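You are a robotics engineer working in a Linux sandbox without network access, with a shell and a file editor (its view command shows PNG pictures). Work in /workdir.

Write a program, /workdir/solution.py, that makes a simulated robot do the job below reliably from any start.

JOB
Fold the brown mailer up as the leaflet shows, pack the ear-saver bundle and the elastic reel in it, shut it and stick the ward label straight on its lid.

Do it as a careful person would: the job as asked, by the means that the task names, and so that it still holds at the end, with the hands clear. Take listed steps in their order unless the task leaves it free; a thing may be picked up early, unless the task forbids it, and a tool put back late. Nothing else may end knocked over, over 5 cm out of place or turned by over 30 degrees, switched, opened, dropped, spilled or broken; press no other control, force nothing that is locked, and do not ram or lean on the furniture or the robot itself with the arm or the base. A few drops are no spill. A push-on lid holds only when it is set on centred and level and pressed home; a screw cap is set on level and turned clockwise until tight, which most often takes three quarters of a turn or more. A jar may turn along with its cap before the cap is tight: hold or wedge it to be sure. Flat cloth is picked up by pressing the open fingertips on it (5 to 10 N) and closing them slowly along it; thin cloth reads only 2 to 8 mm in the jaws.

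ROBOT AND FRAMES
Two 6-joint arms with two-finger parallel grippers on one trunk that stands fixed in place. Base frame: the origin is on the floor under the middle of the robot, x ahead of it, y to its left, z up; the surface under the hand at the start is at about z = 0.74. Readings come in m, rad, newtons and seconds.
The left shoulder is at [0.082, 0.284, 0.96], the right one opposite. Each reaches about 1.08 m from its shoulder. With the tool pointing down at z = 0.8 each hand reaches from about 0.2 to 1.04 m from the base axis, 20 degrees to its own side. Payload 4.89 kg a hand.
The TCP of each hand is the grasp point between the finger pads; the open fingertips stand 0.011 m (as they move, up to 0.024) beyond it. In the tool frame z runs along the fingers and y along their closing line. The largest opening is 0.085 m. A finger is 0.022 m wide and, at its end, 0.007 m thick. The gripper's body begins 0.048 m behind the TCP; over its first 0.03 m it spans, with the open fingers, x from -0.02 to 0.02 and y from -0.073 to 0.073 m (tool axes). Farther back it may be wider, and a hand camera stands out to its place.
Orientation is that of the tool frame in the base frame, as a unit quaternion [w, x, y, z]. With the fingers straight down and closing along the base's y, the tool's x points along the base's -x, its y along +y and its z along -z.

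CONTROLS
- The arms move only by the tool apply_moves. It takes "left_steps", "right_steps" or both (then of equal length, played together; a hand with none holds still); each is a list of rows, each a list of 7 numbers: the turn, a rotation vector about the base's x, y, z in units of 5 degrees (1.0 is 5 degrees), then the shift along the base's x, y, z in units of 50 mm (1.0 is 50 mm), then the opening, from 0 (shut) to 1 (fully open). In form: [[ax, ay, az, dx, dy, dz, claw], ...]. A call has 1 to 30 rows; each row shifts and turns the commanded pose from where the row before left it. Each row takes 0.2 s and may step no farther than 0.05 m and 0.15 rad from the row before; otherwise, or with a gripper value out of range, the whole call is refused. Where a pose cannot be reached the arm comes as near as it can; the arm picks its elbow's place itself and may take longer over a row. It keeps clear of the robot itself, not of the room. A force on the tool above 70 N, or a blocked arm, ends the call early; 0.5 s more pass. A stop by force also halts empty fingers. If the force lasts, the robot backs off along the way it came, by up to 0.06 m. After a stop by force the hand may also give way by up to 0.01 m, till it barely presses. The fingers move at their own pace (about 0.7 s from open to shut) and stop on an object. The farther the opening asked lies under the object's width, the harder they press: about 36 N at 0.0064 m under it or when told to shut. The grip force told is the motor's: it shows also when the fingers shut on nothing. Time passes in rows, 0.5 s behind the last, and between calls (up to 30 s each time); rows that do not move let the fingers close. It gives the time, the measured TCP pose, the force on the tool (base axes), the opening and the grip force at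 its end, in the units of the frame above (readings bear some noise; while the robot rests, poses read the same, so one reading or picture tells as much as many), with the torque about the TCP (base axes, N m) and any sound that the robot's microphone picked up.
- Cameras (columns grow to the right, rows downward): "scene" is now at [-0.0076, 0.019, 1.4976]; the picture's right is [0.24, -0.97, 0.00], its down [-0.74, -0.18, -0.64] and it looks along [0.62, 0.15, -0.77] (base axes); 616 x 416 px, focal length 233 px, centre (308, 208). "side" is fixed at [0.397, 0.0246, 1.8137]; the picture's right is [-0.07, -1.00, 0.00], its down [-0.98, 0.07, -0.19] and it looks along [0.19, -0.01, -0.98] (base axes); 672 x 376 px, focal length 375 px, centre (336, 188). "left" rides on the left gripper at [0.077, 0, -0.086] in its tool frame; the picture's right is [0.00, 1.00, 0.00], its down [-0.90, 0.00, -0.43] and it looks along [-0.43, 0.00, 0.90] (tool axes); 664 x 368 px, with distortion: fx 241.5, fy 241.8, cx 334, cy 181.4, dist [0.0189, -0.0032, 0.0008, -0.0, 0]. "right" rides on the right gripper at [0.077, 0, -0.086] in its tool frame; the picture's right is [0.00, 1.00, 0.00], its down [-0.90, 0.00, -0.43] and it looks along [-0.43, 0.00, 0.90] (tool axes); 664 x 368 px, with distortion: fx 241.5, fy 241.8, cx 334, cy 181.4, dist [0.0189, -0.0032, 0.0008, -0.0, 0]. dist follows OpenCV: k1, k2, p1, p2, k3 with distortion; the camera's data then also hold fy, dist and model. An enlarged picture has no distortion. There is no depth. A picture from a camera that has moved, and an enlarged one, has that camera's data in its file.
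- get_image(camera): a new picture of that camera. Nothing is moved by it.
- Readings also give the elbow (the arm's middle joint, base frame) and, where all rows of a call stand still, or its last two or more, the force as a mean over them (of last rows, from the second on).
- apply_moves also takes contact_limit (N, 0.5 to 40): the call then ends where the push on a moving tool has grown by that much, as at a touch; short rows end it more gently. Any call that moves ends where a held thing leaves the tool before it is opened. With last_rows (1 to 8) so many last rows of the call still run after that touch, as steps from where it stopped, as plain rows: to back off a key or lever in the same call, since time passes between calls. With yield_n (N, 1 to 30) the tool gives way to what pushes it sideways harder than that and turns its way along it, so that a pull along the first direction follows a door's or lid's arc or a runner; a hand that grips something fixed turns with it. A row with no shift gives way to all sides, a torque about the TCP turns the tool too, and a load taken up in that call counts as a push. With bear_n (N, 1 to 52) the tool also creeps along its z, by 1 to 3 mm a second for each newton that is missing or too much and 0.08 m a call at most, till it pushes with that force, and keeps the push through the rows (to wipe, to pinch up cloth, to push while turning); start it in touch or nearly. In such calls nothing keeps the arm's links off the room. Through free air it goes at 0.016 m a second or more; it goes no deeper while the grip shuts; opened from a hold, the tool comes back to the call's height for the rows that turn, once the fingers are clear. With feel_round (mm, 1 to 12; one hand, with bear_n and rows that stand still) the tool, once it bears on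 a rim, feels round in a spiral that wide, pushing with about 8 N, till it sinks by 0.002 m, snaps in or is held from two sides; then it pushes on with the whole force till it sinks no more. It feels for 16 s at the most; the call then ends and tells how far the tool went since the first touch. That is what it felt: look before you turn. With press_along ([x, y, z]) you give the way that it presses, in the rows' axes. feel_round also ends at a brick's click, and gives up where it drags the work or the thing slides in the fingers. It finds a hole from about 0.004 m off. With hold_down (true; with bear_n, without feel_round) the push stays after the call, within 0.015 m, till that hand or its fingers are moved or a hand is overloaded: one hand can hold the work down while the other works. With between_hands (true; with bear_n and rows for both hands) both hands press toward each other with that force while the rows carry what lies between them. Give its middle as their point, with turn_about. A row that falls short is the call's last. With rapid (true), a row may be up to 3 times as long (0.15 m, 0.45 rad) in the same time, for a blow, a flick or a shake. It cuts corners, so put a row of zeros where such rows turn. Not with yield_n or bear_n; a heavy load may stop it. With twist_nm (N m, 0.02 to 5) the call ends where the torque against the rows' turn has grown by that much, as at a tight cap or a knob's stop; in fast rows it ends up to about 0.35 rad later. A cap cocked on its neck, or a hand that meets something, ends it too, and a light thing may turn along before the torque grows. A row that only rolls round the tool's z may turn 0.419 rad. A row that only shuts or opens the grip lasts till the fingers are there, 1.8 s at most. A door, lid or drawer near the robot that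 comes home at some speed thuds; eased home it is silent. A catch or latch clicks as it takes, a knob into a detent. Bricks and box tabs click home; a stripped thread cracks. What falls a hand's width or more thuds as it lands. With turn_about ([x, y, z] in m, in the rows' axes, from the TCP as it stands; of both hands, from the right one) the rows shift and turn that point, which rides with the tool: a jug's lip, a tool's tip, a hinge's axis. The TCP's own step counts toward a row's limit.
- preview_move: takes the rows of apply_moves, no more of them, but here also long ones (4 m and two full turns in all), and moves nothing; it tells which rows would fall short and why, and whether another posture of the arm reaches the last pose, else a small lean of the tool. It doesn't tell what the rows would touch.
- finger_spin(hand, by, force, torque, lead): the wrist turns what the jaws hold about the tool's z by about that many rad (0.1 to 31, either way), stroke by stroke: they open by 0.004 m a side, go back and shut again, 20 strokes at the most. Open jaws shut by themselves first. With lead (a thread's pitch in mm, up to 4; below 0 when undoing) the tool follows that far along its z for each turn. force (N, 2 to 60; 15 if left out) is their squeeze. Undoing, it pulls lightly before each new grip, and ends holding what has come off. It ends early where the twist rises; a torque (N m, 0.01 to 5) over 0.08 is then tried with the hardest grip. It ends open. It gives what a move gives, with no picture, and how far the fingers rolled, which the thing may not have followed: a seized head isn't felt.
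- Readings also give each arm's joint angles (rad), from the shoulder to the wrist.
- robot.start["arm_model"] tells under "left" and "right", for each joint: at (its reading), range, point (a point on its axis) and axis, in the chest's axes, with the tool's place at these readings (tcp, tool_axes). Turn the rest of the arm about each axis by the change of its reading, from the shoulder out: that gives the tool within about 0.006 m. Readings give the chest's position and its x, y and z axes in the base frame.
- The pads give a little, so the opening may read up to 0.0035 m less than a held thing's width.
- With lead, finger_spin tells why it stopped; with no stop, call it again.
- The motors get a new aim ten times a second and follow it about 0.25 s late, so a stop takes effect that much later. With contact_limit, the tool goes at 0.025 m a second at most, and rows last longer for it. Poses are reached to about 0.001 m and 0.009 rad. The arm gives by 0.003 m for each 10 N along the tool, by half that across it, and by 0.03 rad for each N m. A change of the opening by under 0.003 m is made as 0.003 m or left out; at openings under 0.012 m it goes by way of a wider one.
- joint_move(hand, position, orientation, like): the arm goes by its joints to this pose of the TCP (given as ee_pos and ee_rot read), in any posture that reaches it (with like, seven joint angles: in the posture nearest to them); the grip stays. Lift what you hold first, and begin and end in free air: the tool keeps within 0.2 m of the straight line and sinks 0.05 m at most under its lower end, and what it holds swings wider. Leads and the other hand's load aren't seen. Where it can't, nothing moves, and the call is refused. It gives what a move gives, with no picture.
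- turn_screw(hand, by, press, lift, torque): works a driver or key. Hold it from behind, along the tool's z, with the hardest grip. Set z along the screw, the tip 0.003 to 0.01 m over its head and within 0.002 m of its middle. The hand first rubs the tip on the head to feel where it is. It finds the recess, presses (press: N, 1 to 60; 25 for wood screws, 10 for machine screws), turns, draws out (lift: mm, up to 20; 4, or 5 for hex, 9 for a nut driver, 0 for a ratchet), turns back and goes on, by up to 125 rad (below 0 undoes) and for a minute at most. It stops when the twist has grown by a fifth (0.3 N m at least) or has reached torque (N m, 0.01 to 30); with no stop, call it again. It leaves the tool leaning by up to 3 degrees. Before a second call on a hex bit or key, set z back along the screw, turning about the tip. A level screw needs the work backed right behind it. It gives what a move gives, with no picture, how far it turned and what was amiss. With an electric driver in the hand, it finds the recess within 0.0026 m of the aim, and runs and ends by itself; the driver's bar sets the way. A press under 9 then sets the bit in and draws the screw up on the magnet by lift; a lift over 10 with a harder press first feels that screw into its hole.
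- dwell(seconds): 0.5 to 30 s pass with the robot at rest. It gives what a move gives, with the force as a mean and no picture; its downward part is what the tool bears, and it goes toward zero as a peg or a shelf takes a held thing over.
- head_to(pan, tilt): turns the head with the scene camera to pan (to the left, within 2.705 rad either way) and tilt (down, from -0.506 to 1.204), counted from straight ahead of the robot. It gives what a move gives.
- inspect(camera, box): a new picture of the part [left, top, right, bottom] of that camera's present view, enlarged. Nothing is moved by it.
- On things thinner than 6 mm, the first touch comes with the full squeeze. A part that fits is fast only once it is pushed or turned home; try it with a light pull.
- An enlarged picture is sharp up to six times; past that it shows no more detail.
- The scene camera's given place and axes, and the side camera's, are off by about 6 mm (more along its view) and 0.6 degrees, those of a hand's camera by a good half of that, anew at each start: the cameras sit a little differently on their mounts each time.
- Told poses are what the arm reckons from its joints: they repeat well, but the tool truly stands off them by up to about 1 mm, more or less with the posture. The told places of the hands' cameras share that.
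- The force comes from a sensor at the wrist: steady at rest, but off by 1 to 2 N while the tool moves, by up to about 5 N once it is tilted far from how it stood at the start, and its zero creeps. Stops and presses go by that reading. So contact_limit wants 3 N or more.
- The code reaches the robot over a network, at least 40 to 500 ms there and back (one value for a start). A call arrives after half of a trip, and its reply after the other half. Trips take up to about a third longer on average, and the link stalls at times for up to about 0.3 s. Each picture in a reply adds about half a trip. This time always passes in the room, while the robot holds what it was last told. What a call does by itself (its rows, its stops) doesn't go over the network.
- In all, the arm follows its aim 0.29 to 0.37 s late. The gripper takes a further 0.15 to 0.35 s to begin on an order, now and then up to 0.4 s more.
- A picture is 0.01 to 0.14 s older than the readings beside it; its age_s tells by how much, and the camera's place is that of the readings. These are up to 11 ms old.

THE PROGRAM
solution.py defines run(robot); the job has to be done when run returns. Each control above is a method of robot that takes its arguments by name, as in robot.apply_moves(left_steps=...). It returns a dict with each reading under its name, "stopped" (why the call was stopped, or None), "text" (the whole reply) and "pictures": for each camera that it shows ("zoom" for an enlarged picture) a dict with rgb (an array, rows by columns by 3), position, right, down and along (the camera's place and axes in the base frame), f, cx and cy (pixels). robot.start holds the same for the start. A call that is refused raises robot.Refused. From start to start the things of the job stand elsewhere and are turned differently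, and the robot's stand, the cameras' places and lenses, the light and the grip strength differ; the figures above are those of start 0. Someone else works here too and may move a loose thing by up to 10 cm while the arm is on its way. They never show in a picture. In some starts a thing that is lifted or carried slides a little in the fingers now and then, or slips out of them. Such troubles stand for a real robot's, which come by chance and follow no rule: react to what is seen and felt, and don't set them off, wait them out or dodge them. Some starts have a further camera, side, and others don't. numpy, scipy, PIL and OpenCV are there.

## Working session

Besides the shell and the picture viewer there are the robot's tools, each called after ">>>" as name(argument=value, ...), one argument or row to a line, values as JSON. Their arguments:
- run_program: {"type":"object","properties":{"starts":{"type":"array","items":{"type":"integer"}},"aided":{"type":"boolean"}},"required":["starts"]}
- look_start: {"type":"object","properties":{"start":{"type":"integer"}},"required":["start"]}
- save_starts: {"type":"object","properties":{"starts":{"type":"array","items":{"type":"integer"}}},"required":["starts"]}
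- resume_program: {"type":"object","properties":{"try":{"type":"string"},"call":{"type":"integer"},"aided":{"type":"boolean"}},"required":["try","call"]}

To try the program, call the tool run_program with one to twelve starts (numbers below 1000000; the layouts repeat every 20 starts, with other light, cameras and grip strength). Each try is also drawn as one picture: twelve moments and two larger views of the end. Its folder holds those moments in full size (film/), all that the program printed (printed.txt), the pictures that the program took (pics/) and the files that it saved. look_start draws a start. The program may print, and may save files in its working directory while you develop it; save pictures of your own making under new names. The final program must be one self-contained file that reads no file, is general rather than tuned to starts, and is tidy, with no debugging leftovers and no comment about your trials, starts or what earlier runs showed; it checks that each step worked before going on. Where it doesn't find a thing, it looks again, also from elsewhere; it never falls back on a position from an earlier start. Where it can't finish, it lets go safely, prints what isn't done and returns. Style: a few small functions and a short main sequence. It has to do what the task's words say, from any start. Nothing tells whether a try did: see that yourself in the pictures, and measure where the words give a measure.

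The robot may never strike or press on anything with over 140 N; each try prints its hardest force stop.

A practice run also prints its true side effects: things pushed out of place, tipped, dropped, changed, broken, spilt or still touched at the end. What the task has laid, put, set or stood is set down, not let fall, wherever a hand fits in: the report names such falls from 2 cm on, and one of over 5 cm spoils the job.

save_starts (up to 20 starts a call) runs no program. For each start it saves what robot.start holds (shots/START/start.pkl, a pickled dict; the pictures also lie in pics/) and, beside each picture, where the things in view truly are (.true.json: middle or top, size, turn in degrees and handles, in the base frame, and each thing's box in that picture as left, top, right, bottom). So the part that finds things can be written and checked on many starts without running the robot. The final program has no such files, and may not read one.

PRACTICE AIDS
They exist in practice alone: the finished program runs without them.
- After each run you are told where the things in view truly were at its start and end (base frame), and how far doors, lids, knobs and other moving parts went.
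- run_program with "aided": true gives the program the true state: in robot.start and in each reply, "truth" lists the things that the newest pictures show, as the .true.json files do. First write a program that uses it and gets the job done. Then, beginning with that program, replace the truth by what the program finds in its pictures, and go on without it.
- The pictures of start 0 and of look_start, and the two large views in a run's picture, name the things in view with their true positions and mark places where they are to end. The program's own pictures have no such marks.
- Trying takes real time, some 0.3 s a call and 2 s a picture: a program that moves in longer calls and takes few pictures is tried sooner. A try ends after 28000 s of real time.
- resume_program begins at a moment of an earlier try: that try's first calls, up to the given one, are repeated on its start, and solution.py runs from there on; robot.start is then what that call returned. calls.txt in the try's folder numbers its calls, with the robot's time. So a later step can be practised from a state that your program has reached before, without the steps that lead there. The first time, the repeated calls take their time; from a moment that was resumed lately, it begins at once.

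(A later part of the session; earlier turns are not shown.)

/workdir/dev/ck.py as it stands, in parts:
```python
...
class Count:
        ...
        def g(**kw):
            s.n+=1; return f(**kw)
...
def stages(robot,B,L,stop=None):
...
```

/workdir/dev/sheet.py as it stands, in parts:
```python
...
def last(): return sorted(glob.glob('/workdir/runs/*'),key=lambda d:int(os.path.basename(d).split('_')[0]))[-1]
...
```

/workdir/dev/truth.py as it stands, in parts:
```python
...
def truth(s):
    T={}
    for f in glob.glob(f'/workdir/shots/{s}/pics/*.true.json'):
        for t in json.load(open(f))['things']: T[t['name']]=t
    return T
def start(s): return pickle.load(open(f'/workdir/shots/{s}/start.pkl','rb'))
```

View /tmp/a.png

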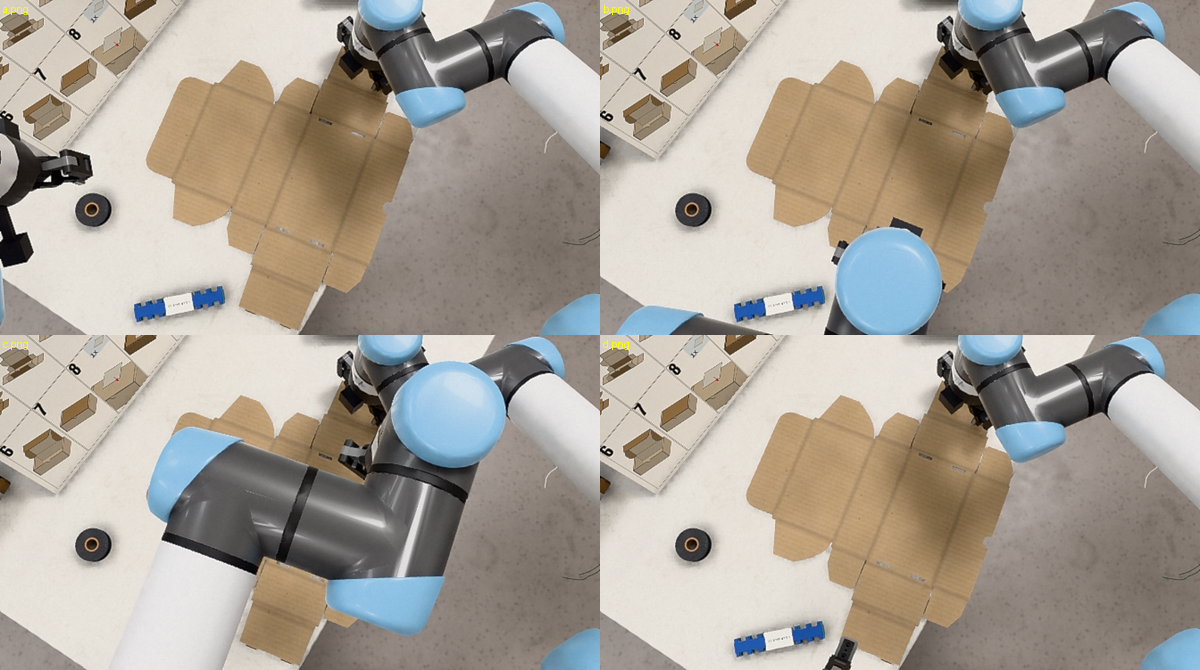

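```bash
cd /workdir; ls; ls dev runs; cat dev/lib0.py dev/ck.py dev/f1.py dev/m1.py dev/mk dev/sheet.py dev/truth.py
```

```text
dev
pics
runs
shots
solution.py
start0
dev:
ck.py
e1.py
e2.py
e3.py
e4.py
e5.py
f1.py
lib0.py
m1.py
mk
sheet.py
truth.py

runs:
002_start1
003_start1
004_start1
005_start1
006_start1
007_start1
007_start21
007_start41
008_start1
008_start9
009_start16
import numpy as np, json, time
from PIL import Image
from scipy.spatial.transform import Rotation as Rot
np.set_printoptions(precision=4,suppress=True,linewidth=200)
Z=np.array([0,0,1.])
def rot(ax,deg): 
    ax=np.array(ax,float); return Rot.from_rotvec(ax/np.linalg.norm(ax)*np.radians(deg)).as_matrix()
def q2R(q): return Rot.from_quat([q[1],q[2],q[3],q[0]]).as_matrix()
def R2q(R):
    q=Rot.from_matrix(R).as_quat(); return [float(q[3]),float(q[0]),float(q[1]),float(q[2])]
def unit(v): v=np.array(v,float); return v/np.linalg.norm(v)
def tool(z,x):
    z=unit(z); x=unit(np.array(x,float)-z*np.dot(x,z)); return np.c_[x,np.cross(z,x),z]
class Rig:
    def __init__(s,robot):
        s.r=robot; s.last=robot.start; s.cmd={}; s.T={}; s.log=open('log.txt','w'); s.n=0
        s.note(robot.start)
        for h in('left','right'): s.sync(h); s.cmd[h][2]=min(1,s.last[h+'_width']/0.085)
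    def p(s,*a):
        print(*a,file=s.log,flush=True); s.t0=getattr(s,"t0",time.time())
    def note(s,r):
        s.last=r
        for t in r.get('truth') or []: s.T[t['name'].replace('brown mailer ','')]=dict(t,t=r.get('time'))
        return r
    def pose(s,h): return np.array(s.last[h+'_ee_pos']),q2R(s.last[h+'_ee_rot'])
    def sync(s,h):
        p,R=s.pose(h); s.cmd[h]=[p,R,s.cmd.get(h,[0,0,1])[2]]
    def F(s,h): return np.array(s.last.get(h+'_mean force',s.last[h+'_force']))
    def rows(s,h,path):
        p,R,w=s.cmd[h]; out=[]
        for p2,R2,w2 in path:
            out.append([*map(float,Rot.from_matrix(R2@R.T).as_rotvec()/np.radians(5)),*map(float,(p2-p)/0.05),float(w2)]); p,R=p2,R2
        return out
    def play(s,paths,**kw):
        n=max(map(len,paths.values()))
        paths={h:P+[P[-1]]*(n-len(P)) for h,P in paths.items()}
        for i in range(0,n,30):
            a={h+'_steps':s.rows(h,P[i:i+30]) for h,P in paths.items()}
            r=s.note(s.r.apply_moves(**a,**kw)); s.n+=1
            for h,P in paths.items(): s.cmd[h]=list(P[i:i+30][-1])
            if r['stopped']:
                s.p('STOP',r['stopped'])
                for h in paths: s.sync(h)
                break
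        return r
    def interp(s,a,ways,v=0.04,wr=0.13):
        P=[]
        for b in ways:
            b=[a[i] if b[i] is None else b[i] for i in range(3)]; b[0]=np.array(b[0],float)
            rv=Rot.from_matrix(b[1]@a[1].T).as_rotvec()
            n=int(max(1,np.ceil(np.linalg.norm(b[0]-a[0])/v-1e-6),np.ceil(np.linalg.norm(rv)/wr)))
            for k in range(1,n+1): P.append((a[0]+(b[0]-a[0])*k/n,Rot.from_rotvec(rv*k/n).as_matrix()@a[1],b[2]))
            a=b
        return P
    def go(s,v=0.04,wr=0.13,kw={},**hw):
        return s.play({h:s.interp(s.cmd[h],w,v,wr) for h,w in hw.items()},**kw)
    def show(s,tag='',hs=('left','right')):
        s.p(tag,f"t={s.last['time']}",*[f"| {h[0]} e={(s.pose(h)[0]-s.cmd[h][0])*1e3} F={s.F(h)} w={s.last[h+'_width']}" for h in hs])
    def snap(s,name,at=None,rad=0.3,cam='side'):
        if at is None: r=s.r.get_image(camera=cam); im=r['pictures'][cam]
        else:
            c=s.cam(cam); d=np.array(at)-c['position']; z=d@np.array(c['along'])
            u=c['cx']+c['f']*(d@np.array(c['right']))/z; v=c['cy']+c['f']*(d@np.array(c['down']))/z; k=c['f']*rad/z
            H,W=c['rgb'].shape[:2]
            r=s.r.inspect(camera=cam,box=[int(max(0,u-k)),int(max(0,v-k)),int(min(W,u+k)),int(min(H,v+k))]); im=r['pictures']['zoom']
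        for t in r.get('truth') or []: s.T[t['name'].replace('brown mailer ','')]=dict(t,t=r.get('time'))
        Image.fromarray(im['rgb']).save(name+'.png'); return r
    def cam(s,cam):
        if not hasattr(s,'cams'): s.cams=dict(s.r.start.get('pictures') or {})
        if cam not in s.cams or cam in('left','right'): s.cams[cam]=s.r.get_image(camera=cam)['pictures'][cam]
        return s.cams[cam]
    def ang(s):
        s.p('  ANG',{k:t['now'] for k,t in s.T.items() if 'now' in t and abs(t['now'])>0.5}, s.T['brown mailer']['centre'],s.T['brown mailer']['yaw'],s.T['brown mailer']['tilt'])
import os,glob,pickle
def resume_state(robot):
    t=robot.start['time']
    if t==0: return None
    S=os.getcwd().split('start')[-1].split('_')[0]
    best=None
    for f in sorted(glob.glob(f'/workdir/runs/*start{S}*/ck_*.pkl')):
        d=pickle.load(open(f,'rb'))
        if abs(d['time']-t)<0.051 and np.allclose(d['pos'],robot.start['left_ee_pos']+robot.start['right_ee_pos'],atol=3e-4): best=d
    return best
class Count:
    def __init__(s,r,n): s.r=r; s.n=n; s.start=r.start; s.Refused=r.Refused
    def __getattr__(s,k):
        f=getattr(s.r,k)
        def g(**kw):
            s.n+=1; return f(**kw)
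        return g
def stages(robot,B,L,stop=None):
    d=resume_state(robot); robot=Count(robot,d['n'] if d else 0); b=B(robot); t0=time.time()
    names=[n for n,_ in L]; i0=0
    if d:
        b.__dict__.update(d['state']); i0=names.index(d['stage'])+1
    for n,f in L[i0:]:
        f(b)
        b.note(robot.dwell(seconds=0.5))
        st={k:v for k,v in b.__dict__.items() if k not in('r','log','last')}
        pickle.dump(dict(stage=n,n=robot.n,time=b.last['time'],pos=b.last['left_ee_pos']+b.last['right_ee_pos'],state=st),open(f'ck_{n}.pkl','wb'))
        b.p(f'== {n} call {robot.n} t={b.last["time"]} wall={time.time()-t0:.0f}')
        if n==stop: break
H={1:'right',-1:'left'}
def tipz(w): return np.sqrt(57.5**2-(w/2-5.7)**2)-33.2
def cs(a): return np.cos(np.radians(a)),np.sin(np.radians(a))
class B(Rig):
    def frame(g):
        m=g.T['brown mailer']; g.C=np.array([*m['centre'][:2],0.74]); g.yaw=m['yaw']; g.M=rot(Z,g.yaw)
    def W(g,*p): return g.C+g.M@np.array(p,float)/1e3
    def tp(g,p,up,cam,w=0,off=(0,0,0)):
        R=g.M@tool(-np.array(up,float),cam)
        return (g.W(*p)-R@(np.array([0,0,tipz(w)])+off)/1e3,R,w/85)
    def st(g,tag,s=None):
        A=' '.join(f"{''.join(x[0] for x in k.split())}={t['now']:.0f}" for k,t in sorted(g.T.items()) if 'now' in t and abs(t['now'])>1 and t['t']==g.last['time'])
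        m=g.T['brown mailer']; d=(np.array(m['centre'])-g.C)@g.M*1e3
        x=''
        if s:
            p,R=g.pose(H[s]); w=g.last[H[s]+'_width']*1e3
            x=f"tip{((p+R[:,2]*tipz(w)/1e3-g.C)@g.M*1e3).round(1)} e{((p-g.cmd[H[s]][0])@g.M*1e3).round(1)} F{(g.F(H[s])@g.M).round(1)} w{w:.1f}"
        snd=[l for l in g.last['text'].split('\n') if 'sound' in l or 'heard' in l or 'click' in l]
        g.p(tag,x,A,f"box{d.round(0)} {m['yaw']-g.yaw:.0f} tilt{m['tilt']}",*snd)
    def mv(g,s,ways,v=0.045,**kw): return g.go(v=v,kw=kw,**{H[s]:ways})
    def lift(g,s,z,w=None):
        p,R,c=g.cmd[H[s]]; return (np.array([p[0],p[1],max(p[2],0.74+z/1e3)]),R,c if w is None else w/85)
    def press(g,s,p,cam,w,n=25):
        g.mv(s,[g.lift(s,150),g.tp((p[0],p[1],130),Z,cam,w),g.tp((p[0],p[1],6),Z,cam,w)])
        g.play({H[s]:[g.cmd[H[s]]]*4},bear_n=n,hold_down=True); g.st('hold',s)
    def release(g,s,z=130):
        g.sync(H[s]); g.mv(s,[g.lift(s,z)]); g.sync(H[s])
    def look(g,n): g.snap(n,g.W(0,30,40),0.27); g.last=g.last|{'time':max(t['t'] or 0 for t in g.T.values())}; g.st('look '+n)
def drag(g,goal,yaw,s=1):
    g.frame()
    g.mv(s,[g.tp((0,20,150),Z,(0,-1,0),85),g.tp((0,20,6),Z,(0,-1,0),85),g.tp((0,20,-3),Z,(0,-1,0),85)]); g.st('down',s)
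    g.C=np.array([*goal,0.74]); g.yaw=yaw; g.M=rot(Z,yaw)
    g.go(right=[g.tp((0,20,-3),Z,(0,-1,0),85)],v=0.015,wr=0.06); g.st('dragged',s)
    g.mv(s,[g.tp((0,20,100),Z,(0,-1,0),85)]); g.frame(); g.st('up',s)
def h1(g,s): g.press(s,(s*203,0),(s*0.87,-0.5,0),60)
def h2(g,s): g.press(s,(s*105,0),(0,-1,0),85)
def back(g,s):
    cam=(s,0,0); X=s*30
    def arc(a,r,lean=0):
        c,n=cs(a); return g.tp((X,56.5+7+r*c,r*n),(0,*cs(90-lean)),cam)
    g.mv(s,[g.lift(s,200,0),g.tp((X,298,150),Z,cam),g.tp((X,298,6),Z,cam),g.tp((X,298,-2),Z,cam)]); g.st('table',s)
    g.mv(s,[g.tp((X,289,-2),Z,cam)],v=0.004); g.st('push',s)
    g.mv(s,[arc(a,225.5) for a in(1,3,6,10,15,20,26,33)]); g.st(33,s)
    g.mv(s,[arc(a,224) for a in(40,48,56,64,72,80,88)]); g.st(88,s)
    g.mv(s,[arc(96,215),arc(105,200),arc(115,180)]+[arc(a,170) for a in(127,140,152,160,166)]); g.st(166,s)
    g.mv(s,[arc(a,170) for a in(150,135,120,105)]+[g.tp((s*150,0,260),Z,cam)]); g.st('off',s)
def front(g,s):
    cam=(s,0,0); X=-s*45
    def arc(a,r):
        c,n=cs(a); return g.tp((X,-(56.5+7+r*c),r*n),Z,cam)
    g.mv(s,[g.tp((X,-132,150),Z,cam),g.tp((X,-132,6),Z,cam),g.tp((X,-132,-2),Z,cam)]); g.st('table',s)
    g.mv(s,[g.tp((X,-123.3,-2),Z,cam)],v=0.004); g.st('push',s)
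    g.mv(s,[arc(a,59.8) for a in(3,8,15,22,30,40,50,60)]); g.st(60,s)
    g.mv(s,[arc(70,58),arc(80,55),arc(95,52),arc(110,50),arc(125,48),arc(140,46),arc(155,45),g.tp((X,-20,12.5),Z,cam)]); g.st(168,s)
    g.mv(s,[g.tp((X,-22,40),Z,cam),g.tp((X,-40,80),Z,cam),g.tp((X,-60,130),Z,cam)]); g.st('off',s)
def ear(g,s,f,amax=155):
    def at(a,rho=36,gap=0):
        c,n=cs(a); d=np.array([s*c,-f*n,0]); N=np.array([s*n,f*c,0])
        up=unit((s*0.75,-f*0.25*max(0,a-90)/65,0.66)); R=tool(-up,(0,-1,0))
        sup=11*abs(R[:,0]@N)+7*abs(R[:,1]@N)
        return g.tp(np.array([s*100,f*56.5,12])+rho*d+(1.5+sup+gap)*N,up,(0,-1,0))
    p0=at(0,gap=14); far=(p0[0]+g.M@np.array([s*0.04,0,0.06]),p0[1],0)
    g.mv(s,[(far[0]+Z*0.04,far[1],0),far,p0]); g.st('at ear',s)
    g.mv(s,[at(a) for a in(0,10,20,32,45,60,75,90)],v=0.01); g.st(90,s)
    g.mv(s,[at(a) for a in np.linspace(105,amax,5)],v=0.01); g.st(amax,s)
    p=at(90,gap=12); g.mv(s,[at(130),at(105),p,(p[0]+g.M@np.array([s*0.07,0,0.06]),p[1],0)],v=0.025); g.st('off',s)
def run(robot):
    stages(robot,B,[
     ('drag',lambda g:(drag(g,(0.622,-0.063),-45),h1(g,1),g.look('a'))),
     ('back',lambda g:(back(g,-1),g.look('b'))),
     ('front',lambda g:(front(g,-1),g.look('c'))),
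     ('earsL',lambda g:(g.frame(),g.mv(-1,[g.tp((-190,-70,130),Z,(0,-1,0))]),ear(g,-1,-1),ear(g,-1,1),g.look('d'))),
    ])
#!/bin/bash
cd /workdir/dev; cat "$@" > ../solution.py
import sys,glob,os
from PIL import Image,ImageDraw
def last(): return sorted(glob.glob('/workdir/runs/*'),key=lambda d:int(os.path.basename(d).split('_')[0]))[-1]
a=sys.argv[1:]
d=last()
if a and a[0].startswith('@'): d=glob.glob('/workdir/runs/'+a.pop(0)[1:].zfill(3)+'_*')[0]
cols=3;w=600
if a and a[0].isdigit(): cols=int(a.pop(0))
if a and a[0].isdigit(): w=int(a.pop(0))
fs=[f for p in (a or ['*']) for f in sorted(glob.glob(f'{d}/{p}.png')) if not f.endswith('film.png')]
ims=[Image.open(f).convert('RGB') for f in fs]
if ims:
    ims=[i.resize((w,i.height*w//i.width),Image.LANCZOS) for i in ims]
    h=max(i.height for i in ims)
    W=Image.new('RGB',(w*min(cols,len(ims)),h*((len(ims)+cols-1)//cols)))
    for k,(i,f) in enumerate(zip(ims,fs)):
        ImageDraw.Draw(i).text((3,3),os.path.basename(f),fill=(255,255,0)); W.paste(i,(w*(k%cols),h*(k//cols)))
    W.save('/tmp/a.png')
print(d)
import json,glob,pickle,numpy as np
def truth(s):
    T={}
    for f in glob.glob(f'/workdir/shots/{s}/pics/*.true.json'):
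        for t in json.load(open(f))['things']: T[t['name']]=t
    return T
def start(s): return pickle.load(open(f'/workdir/shots/{s}/start.pkl','rb'))
```

View /workdir/start0/pics/000_scene.png

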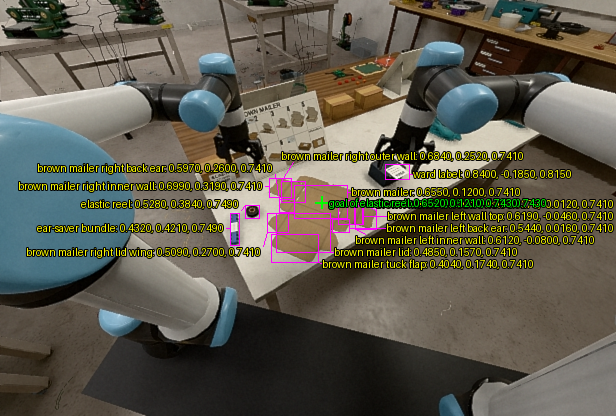

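```bash
cd /workdir/dev; cat ../runs/009_start16/log.txt | cut -c1-200 | head -30; python -c "
from truth import *
for s in range(20):
    T=truth(s); o=[]
    for k,t in T.items():
        if k.startswith('brown mailer '): continue
        c=t.get('centre') or t.get('top') or t.get('middle')
        if c is None: continue
        o.append(f\"{k.split()[-1][:6]}({c[0]:.2f},{c[1]:.2f},{t.get('yaw')})\")
    print(s,'side' in start(s)['pictures'],' '.join(sorted(o)))
T=truth(16)
for k in ('brown mailer','brown mailer tuck flap','brown mailer lid'): print(T.get(k))
import json;print(json.dumps(start(0)['arm_model']))
"
```

```text
down tip[ 0.3 20.9  2.7] e[0.2 0.9 5.4] F[ 0.7 -2.3 13.6] w85.6  box[0. 0. 1.] 0 tilt0
dragged tip[-0.8 22.2  2.4] e[-0.7  2.2  4.8] F[-2.9  0.9 12. ] w86.4  box[-21.  11.   1.] 10 tilt0
up tip[ 21.8   5.9 100. ] e[-0.   0.2 -0.1] F[ 0.3 -0.1 -0.6] w85.1  box[0. 0. 1.] 0 tilt0
hold tip[204.    0.2   2. ] e[ 1.   0.4 -4.8] F[-2.5 -2.4 18.7] w63.2  box[0. 0. 2.] 0 tilt0
look a   box[0. 0. 2.] 0 tilt0
== drag call 7 t=13.1 wall=23
table tip[-30.3 298.1  -0.2] e[-0.4  0.1  1.8] F[0.5 0.3 2.1] w0.0  box[0. 0. 2.] 0 tilt0
push tip[-31.2 290.2  -0.3] e[-1.4  1.1  1.7] F[-1.4  6.1  0.9] w0.0  box[-0. -1.  2.] 0 tilt0
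33 tip[-29.8 252.5 123.3] e[ 0.1 -0.1  0.5] F[-0.  -0.1 -0.5] w0.0  box[-0. -1.  2.] 0 tilt0
88 tip[-29.8  71.7 223.8] e[ 0.1  0.4 -0.1] F[ 0.4 -0.6  0. ] w0.0  box[-0. -1.  2.] 0 tilt0
166 tip[ -29.8 -101.7   41.6] e[ 0.2 -0.2  0.5] F[-0.3  0.   0. ] w0.0  box[-0. -1.  2.] 0 tilt0
off tip[-149.    -0.3  260.2] e[ 1.  -0.2  0.2] F[ 0.7 -0.8  0. ] w0.0  box[-0. -1.  2.] 0 tilt0
look b   box[-0. -1.  2.] 0 tilt0
== back call 15 t=30.0 wall=63
table tip[  23.7 -117.7  162.7] e[-21.3  14.3 164.7] F[-0.  -0.3  0. ] w0.0  box[-0. -1.  2.] 0 tilt0
push tip[  24.1 -116.   161.9] e[-20.9   7.3 163.9] F[-0.2 -0.   0. ] w0.0  box[-0. -1.  2.] 0 tilt0
60 tip[ 23.8 -86.5 216.1] e[-21.2   6.9 164.3] F[ 0.2 -0.1  0. ] w0.0  box[ 1. -1.  2.] 0 tilt0
168 tip[ 24.2 -12.8 176.5] e[-20.8   7.3 164. ] F[-0.2 -0.2  0.4] w0.0  box[ 1. -1.  2.] 0 tilt0
off tip[ 23.6 -53.2 295. ] e[-21.4   6.8 165. ] F[ 0.1  0.1 -0.5] w0.0  box[ 1. -1.  2.] 0 tilt0
look c   box[ 1. -1.  2.] 0 tilt0
== front call 22 t=41.4 wall=89
at ear tip[-156.7  -74.9  176.6] e[-20.7   8.1 164.5] F[1.  0.1 1.3] w0.0  box[0. 0. 2.] 0 tilt0
90 tip[-126.4  -12.4  176.5] e[-20.3   8.1 164.4] F[0.9 0.5 0.9] w0.0  box[0. 0. 2.] 0 tilt0
155 tip[-92.8 -21.8 176.5] e[-20.2   8.4 164.5] F[0.1 0.3 1.9] w0.0  box[0. 0. 2.] 0 tilt0
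off tip[-208.9  -12.6  236.6] e[-20.7   8.  164.6] F[1.5 0.2 0.2] w0.0  box[0. 0. 2.] 0 tilt0
at ear tip[-155.9   90.5  176.4] e[-19.8   7.5 164.4] F[0.8 0.1 1.1] w0.0  box[0. 0. 2.] 0 tilt0
90 tip[-125.8   28.3  177. ] e[-19.6   7.9 165. ] F[0.7 0.5 0.7] w0.0  box[0. 0. 2.] 0 tilt0
155 tip[-92.5  38.1 177.2] e[-19.9   7.9 165.2] F[ 0.9 -0.1  0.6] w0.0  box[0. 0. 2.] 0 tilt0
off tip[-207.4   28.   235.8] e[-19.3   7.6 163.7] F[ 1.1 -0.1  0.2] w0.0  box[0. 0. 2.] 0 tilt0
look d   box[0. 0. 2.] 0 tilt0
0 True bundle(0.43,0.42,24.0) label(0.84,-0.18,-45.0) mailer(0.66,0.12,78.0) reel(0.53,0.38,-62.0)
1 True bundle(0.46,0.14,-53.0) label(0.87,-0.20,-75.0) mailer(0.61,-0.13,-45.0) reel(0.64,0.22,166.0)
2 True bundle(0.78,0.24,101.0) feeder(0.78,-0.37,-116.0) label(0.73,-0.34,-116.0) mailer(0.62,-0.04,25.0) reel(0.63,0.30,-39.0)
3 True bundle(0.30,-0.06,-128.0) feeder(0.54,-0.72,-54.0) label(0.50,-0.75,-54.0) leafle(0.78,-0.43,-92.0) mailer(0.33,-0.40,-76.0) reel(0.51,-0.08,-74.0)
4 True bundle(0.42,0.27,-156.0) label(0.89,-0.13,-76.0) mailer(0.66,0.11,-67.0) reel(0.52,0.42,-49.0)
5 True bundle(0.41,0.18,-76.0) carton(0.70,0.54,-45.0) label(0.90,-0.20,-66.0) mailer(0.60,-0.02,-62.0) reel(0.50,0.27,144.0)
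6 True bundle(0.70,-0.01,-1.0) feeder(0.61,-0.67,-111.0) label(0.56,-0.66,-111.0) mailer(0.49,-0.34,-83.0) reel(0.58,-0.09,73.0)
7 True bundle(0.41,0.15,-7.0) carton(0.81,0.51,-45.0) label(0.92,-0.30,-39.0) mailer(0.70,-0.06,20.0) reel(0.70,0.30,-171.0)
8 True bundle(0.50,0.34,109.0) label(0.89,-0.28,-8.0) mailer(0.66,-0.01,-36.0) reel(0.74,0.42,103.0)
9 True bundle(0.70,0.28,14.0) label(0.98,-0.24,-31.0) mailer(0.74,0.01,-57.0) reel(0.58,0.33,-4.0)
10 True bundle(0.37,0.14,25.0) carton(0.70,0.47,-45.0) feeder(0.93,-0.25,-30.0) label(0.90,-0.29,-30.0) mailer(0.57,-0.02,-17.0) reel(0.43,0.28,69.0)
11 True bundle(0.38,-0.08,-46.0) feeder(0.34,-0.71,-57.0) label(0.29,-0.74,-57.0) mailer(0.41,-0.35,-150.0) reel(0.52,-0.04,-13.0)
12 True bundle(0.33,-0.11,51.0) feeder(0.51,-0.73,-76.0) label(0.47,-0.74,-76.0) mailer(0.42,-0.43,-103.0) reel(0.64,-0.16,-76.0)
13 True bundle(0.28,-0.13,75.0) label(0.36,-0.82,-101.0) mailer(0.36,-0.42,-101.0) reel(0.44,-0.11,-175.0)
14 True bundle(0.59,0.30,50.0) carton(0.70,0.54,-45.0) label(0.78,-0.29,-75.0) leafle(0.92,0.24,-44.0) mailer(0.56,-0.00,-65.0) reel(0.52,0.36,-49.0)
15 True bundle(0.59,0.21,-157.0) carton(0.73,0.44,-45.0) label(0.94,-0.30,-67.0) mailer(0.70,-0.05,83.0) reel(0.45,0.22,-2.0)
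16 True bundle(0.48,0.22,88.0) carton(0.77,0.54,-45.0) label(0.97,-0.22,-10.0) leafle(0.96,0.28,-49.0) mailer(0.60,-0.01,-34.0) reel(0.65,0.33,51.0)
17 True bundle(0.39,0.08,46.0) carton(0.70,0.47,-45.0) label(0.88,-0.22,-31.0) mailer(0.60,-0.08,-17.0) reel(0.30,0.12,-177.0)
18 True bundle(0.41,0.13,115.0) label(0.88,-0.43,-16.0) mailer(0.68,-0.14,-23.0) reel(0.48,0.22,97.0)
19 True bundle(0.58,0.17,-131.0) carton(0.70,0.47,-45.0) label(0.86,-0.36,-59.0) leafle(0.94,0.17,-43.0) mailer(0.59,-0.09,-51.0) reel(0.40,0.16,111.0)
{'name': 'brown mailer', 'centre': [0.596, -0.005, 0.741], 'size': [0.206, 0.113, 0.003], 'yaw': -34.0, 'tilt': 0, 'foot_top_z': [0.74, 0.743], 'box': [40, -8, 167, 154]}
{'name': 'brown mailer tuck flap', 'centre': [0.739, 0.209, 0.741], 'handles': [[0.75, 0.225, 0.741]], 'moves': 'turns', 'axis': [0.83, -0.55, 0.0], 'pivot': [0.724, 0.185, 0.741], 'now': -0.0, 'shut_open': [90.0, 0.0], 'box': [234, 114, 309, 211]}
{'name': 'brown mailer lid', 'centre': [0.693, 0.14, 0.741], 'moves': 'turns', 'axis': [0.83, -0.55, 0.0], 'pivot': [0.663, 0.094, 0.741], 'now': -0.0, 'shut_open': [90.0, 0.0], 'box': [168, 63, 284, 202]}
{"left": {"at": [-0.1597, -0.085, 0.0, 1.96175, 1.8792, 1.57045, -0.16057], "range": [[-2.96706, 2.96706], [-1.65806, 1.95477], [0.0, 0.0], [0.03491, 2.86234], [-1.15192, 4.76475], [-2.96706, 2.96706], [-3.05433, 3.05433]], "point": [[0.06, 0.42, 0.0], [0.082, 0.2838, 0.0], [0.082, 0.2838, 0.0], [0.0255, 0.4073, 0.4235], [0.3945, 0.4668, 0.3054], [0.4147, 0.3414, 0.3054], [0.5137, 0.3573, 0.2056]], "axis": [[0.0, 0.0, -1.0], [-0.1591, 0.9873, 0.0], [0.0, 0.0, 0.0], [-0.1591, 0.9873, 0.0], [0.1591, -0.9873, 0.0], [0.9873, 0.1591, 0.0025], [-0.0025, 0.0, 1.0]], "slides": [false, false, false, false, false, false, false], "tcp": [0.5141, 0.3573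, 0.0636], "tool_axes": [[-1.0, 0.0009, -0.0025], [0.0009, 1.0, 0.0], [0.0025, 0.0, -1.0]]}, "right": {"at": [0.33214, 0.18658, 0.0, 1.56399, 1.74969, 1.5694, 0.32969], "range": [[-2.96706, 2.96706], [-1.65806, 1.95477], [0.0, 0.0], [0.03491, 2.86234], [-1.15192, 4.76475], [-2.96706, 2.96706], [-3.05433, 3.05433]], "point": [[0.06, -0.42, 0.0], [0.015, -0.2895, 0.0], [0.015, -0.2895, 0.0], [0.1323, -0.3877, 0.4176], [0.4969, -0.2619, 0.3475], [0.4554, -0.1418, 0.3475], [0.5498, -0.1091, 0.2474]], "axis": [[0.0, 0.0, 1.0], [-0.3261, 0.9453, 0.0], [0.0, 0.0, 0.0], [-0.3261, 0.9453, 0.0], [0.3261, -0.9453, 0.0], [-0.9453, -0.3261, 0.0009], [-0.0013, 0.001, -1.0]], "slides": [false, false, false, false, false, false, false], "tcp": [0.5497, -0.109, 0.1054], "tool_axes": [[-1.0, -0.0025, 0.0013], [-0.0025, 1.0, 0.001], [-0.0013, 0.001, -1.0]]}}
```

```bash
cd /workdir/dev; cat > lib1.py <<'EOF'
import numpy as np, json, time, os
from PIL import Image
from scipy.spatial.transform import Rotation as Rot
np.set_printoptions(precision=4,suppress=True,linewidth=200)
X_,Y_,Z=np.eye(3)
H={1:'right',-1:'left'}
START=int(os.getcwd().split('start')[-1].split('_')[0]); VAR=START//20
def rot(ax,deg):
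    ax=np.array(ax,float); return Rot.from_rotvec(ax/np.linalg.norm(ax)*np.radians(deg)).as_matrix()
def q2R(q): return Rot.from_quat([q[1],q[2],q[3],q[0]]).as_matrix()
def unit(v): v=np.array(v,float); return v/np.linalg.norm(v)
def tool(z,x):
    z=unit(z); x=unit(np.array(x,float)-z*np.dot(x,z)); return np.c_[x,np.cross(z,x),z]
def tipz(w): return np.sqrt(57.5**2-(w/2-5.7)**2)-33.2
def cs(a): return np.cos(np.radians(a)),np.sin(np.radians(a))
def lean(x=0,y=0): return unit([np.tan(np.radians(x)),np.tan(np.radians(y)),1])
class Short(Exception): pass
class B:
    def __init__(g,robot):
        g.r=robot; g.last=robot.start; g.cmd={}; g.T={}; g.log=open('log.txt','w'); g.note(robot.start); g.cams=dict(robot.start.get('pictures') or {})
        for c in g.cams: g.cams[c]=dict(g.cams[c],rgb=g.cams[c]['rgb'][:,:,:0])
        for s in H: g.cmd[s]=(*g.pose(s),min(85,g.last[H[s]+'_width']*1e3))
    def p(g,*a): print(*a,file=g.log,flush=True)
    def truth(g,r):
        if r.get('truth'): g.seen=[]
        for t in r.get('truth') or []:
            k=t['name'].replace('brown mailer ',''); g.T[k]=t; g.seen.append(k)
    def note(g,r): g.last=r; g.truth(r); return r
    def pose(g,s): return np.array(g.last[H[s]+'_ee_pos']),q2R(g.last[H[s]+'_ee_rot'])
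    def sync(g,s): g.cmd[s]=(*g.pose(s),g.cmd[s][2])
    def F(g,s): return np.array(g.last.get(H[s]+'_mean force',g.last[H[s]+'_force']))
    def rows(g,s,path):
        p,R,w=g.cmd[s]; out=[]
        for p2,R2,w2 in path:
            out.append([*map(float,Rot.from_matrix(R2@R.T).as_rotvec()/np.radians(5)),*map(float,(p2-p)/0.05),float(w2/85)]); p,R=p2,R2
        return out
    def play(g,paths,**kw):
        n=max(map(len,paths.values()))
        paths={s:P+[P[-1]]*(n-len(P)) for s,P in paths.items()}
        for i in range(0,n,30):
            r=g.note(g.r.apply_moves(**{H[s]+'_steps':g.rows(s,P[i:i+30]) for s,P in paths.items()},**kw))
            for s,P in paths.items(): g.cmd[s]=P[i:i+30][-1]
            if 'bear_n' in kw or r['stopped']:
                for s in paths: g.sync(s)
            if r['stopped']: g.p('STOP',r['stopped']); break
            for s in paths:
                if np.linalg.norm(g.pose(s)[0]-g.cmd[s][0])>0.02:
                    g.p('SHORT',r['text'][:900]); g.sync(s); raise Short()
        return r
    def interp(g,a,ways,v,wr):
        P=[]
        for b in ways:
            rv=Rot.from_matrix(b[1]@a[1].T).as_rotvec()
            n=int(max(1,np.ceil(np.linalg.norm(b[0]-a[0])*1e3/v-1e-6),np.ceil(np.linalg.norm(rv)/wr)))
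            for k in range(1,n+1): P.append((a[0]+(b[0]-a[0])*k/n,Rot.from_rotvec(rv*k/n).as_matrix()@a[1],b[2]))
            a=b
        return P
    def go(g,hw,v=45,wr=0.14,**kw): return g.play({s:g.interp(g.cmd[s],w,v,wr) for s,w in hw.items()},**kw)
    def mv(g,s,ways,v=45,**kw): return g.go({s:ways},v,**kw)
    def air(g,s,ways,v=45): g.mv(s,ways,v); g.sync(s)
    def frame(g):
        m=g.T['brown mailer']; g.C=np.array([*m['centre'][:2],0.74]); g.yaw=m['yaw']; g.M=rot(Z,g.yaw)
    def W(g,*p): return g.C+g.M@np.array(p,float)/1e3
    def at(g,p,up,cam,w=0,off=(0,0,0)):
        R=g.M@tool(-np.array(up,float),cam)
        return (g.W(*p)-R@(np.array([0,0,tipz(w)])+off)/1e3,R,w)
    def by(g,a,d,w=None): return (a[0]+g.M@np.array(d,float)/1e3,a[1],a[2] if w is None else w)
    def up(g,a,z,w=None): return (np.array([*a[0][:2],max(a[0][2],0.74+z/1e3)]),a[1],a[2] if w is None else w)
    def st(g,tag,s=None):
        A=' '.join(f"{''.join(x[0] for x in k.split())}={g.T[k]['now']:.0f}" for k in sorted(g.seen) if abs(g.T[k].get('now',0))>0.6)
        m=g.T['brown mailer']; d=(np.array(m['centre'])-g.C)@g.M*1e3; x=''
        f=lambda v:'['+' '.join(f'{a:.1f}' for a in v)+']'
        if s:
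            p,R=g.pose(s); w=g.last[H[s]+'_width']*1e3
            x=f"tip{f((p+R[:,2]*tipz(w)/1e3-g.C)@g.M*1e3)} e{f((p-g.cmd[s][0])@g.M*1e3)} F{f(g.F(s)@g.M)} w{w:.0f}"
        snd=[l for l in g.last['text'].split('\n') if 'sound' in l or 'heard' in l or 'click' in l]
        g.p(tag,x,A,f"box({d[0]:.0f} {d[1]:.0f} {d[2]:.0f} {m['yaw']-g.yaw:.0f} {m['tilt']})",*snd)
    def snap(g,name,at=None,rad=0.3,cam='side'):
        if at is None: r=g.r.get_image(camera=cam); im=r['pictures'][cam]
        else:
            c=g.cams[cam]; d=np.array(at)-c['position']; z=d@np.array(c['along'])
            u=c['cx']+c['f']*(d@np.array(c['right']))/z; v=c['cy']+c['f']*(d@np.array(c['down']))/z; k=c['f']*rad/z
            Hh,W=c['rgb'].shape[:2]
            r=g.r.inspect(camera=cam,box=[int(max(0,u-k)),int(max(0,v-k*.6)),int(min(W,u+k)),int(min(Hh,v+k*.6))]); im=r['pictures']['zoom']
        g.truth(r)
        if name: Image.fromarray(im['rgb']).save(name+'.png')
        return im
    def look(g,n,at=(0,0,30),rad=0.3,cam='side'): g.snap(n,g.W(*at),rad,cam); g.st('look '+n)
    def press(g,s,p,up,cam,w=0,n=25,z=130):
        a=g.at((p[0],p[1],p[2]+7),up,cam,w)
        g.air(s,[g.up(g.cmd[s],z,w),g.up(a,z),a])
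        g.play({s:[g.cmd[s]]*6},bear_n=n,hold_down=True,press_along=[0,0,-1]); g.st('hold',s)
    def release(g,s,z=130): g.sync(s); g.air(s,[g.up(g.cmd[s],z)])
EOF
sed -i "s/if k not in('r','log','last')/if k not in('r','log','last')/" ck.py
cat > x1.py <<'EOF'
def edge_lift(g,s,h,d,R0,push,inner,n):
    """h: hinge point, d: outward direction"""
    d=np.array(d,float); h=np.array(h,float); cam=(s,0,0); w=34 if inner else 0
    def arc(a,r,L=0,dz=0):
        c,k=cs(a); L=L+(-6 if inner else 0); up=Z*cs(L)[0]+d*cs(L)[1]; N=-d*cs(L)[0]+Z*cs(L)[1]
        return g.at(h+d*r*c+Z*(r*k+dz)+N*(w/2 if inner else -7),up,cam,w)
    a0=arc(0,R0+7,dz=6)
    g.air(s,[g.up(g.cmd[s],150,w),g.up(a0,150),a0])
    g.mv(s,[arc(0,R0+7,dz=-1.5),arc(0,R0+3,dz=-1.5),arc(0,R0-push,dz=-1.5)],4); g.st('push',s)
    g.play({s:[g.cmd[s]]*4},bear_n=n,press_along=list(map(float,-g.M@d))); g.st('bear',s)
    for dz in(1,1.5,2):
        g.play({s:[g.by(g.cmd[s],(0,0,dz*k)) for k in(1,2)]},bear_n=n,press_along=list(map(float,-g.M@d))); g.st('lift',s)
    p0=g.cmd[s]; z0=9-1.5; a1=np.degrees(np.arcsin(z0/R0)); ref=arc(a1,R0)
    path=[]
    for a in np.linspace(a1,25,7)[1:]:
        q=arc(a,R0); path.append((q[0]-ref[0]+p0[0],q[1],w))
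    g.play({s:path},bear_n=n,press_along=list(map(float,-g.M@unit(d+0.25*Z)))); g.st(25,s)
    return arc
def front(g):
    g.frame(); g.press(-1,(-40,24,3),lean(-30),(0,1,0)); g.look('a',(0,-90,0),0.1)
    arc=edge_lift(g,1,(40,-56.5,0),(0,-1,0),62.8,1,VAR in(1,3),[6,6,10,10][VAR])
    g.mv(1,[arc(a,r) for a,r in((32,60.5),(40,60),(50,59),(60,58),(70,55),(80,52))],8); g.st(80,1)
    g.mv(1,[arc(a,r) for a,r in((95,50),(110,48))],12); g.st(110,1)
    if VAR in(1,3):
        g.air(1,[g.up(g.cmd[1],120)]); g.st('off',1); return
    g.mv(1,[arc(125,47),arc(140,46),arc(155,46),g.at((40,-22,13),Z,X_)],12); g.st(168,1)
    g.air(1,[g.at((40,-24,40),Z,X_),g.at((40,-42,80),Z,X_),g.at((40,-60,130),Z,X_)],20); g.st('off',1)
def back(g):
    g.release(-1); g.frame(); g.press(-1,(-203,0,3),lean(-15),(-1,0,0),70,30); g.look('b',(0,170,0),0.12)
    arc=edge_lift(g,1,(-30,56.5,0),(0,1,0),228.3,1,VAR in(1,3),[4,4,7,7][VAR])
    g.mv(1,[arc(a,r) for a,r in((32,226),(40,225.5),(50,225),(60,224),(70,221),(80,216))],25); g.st(80,1)
    g.look('c')
def run(robot):
    stages(robot,B,[('front',front),('back',back)])
EOF
./mk lib1.py ck.py x1.py
```

```text
(no output)
```

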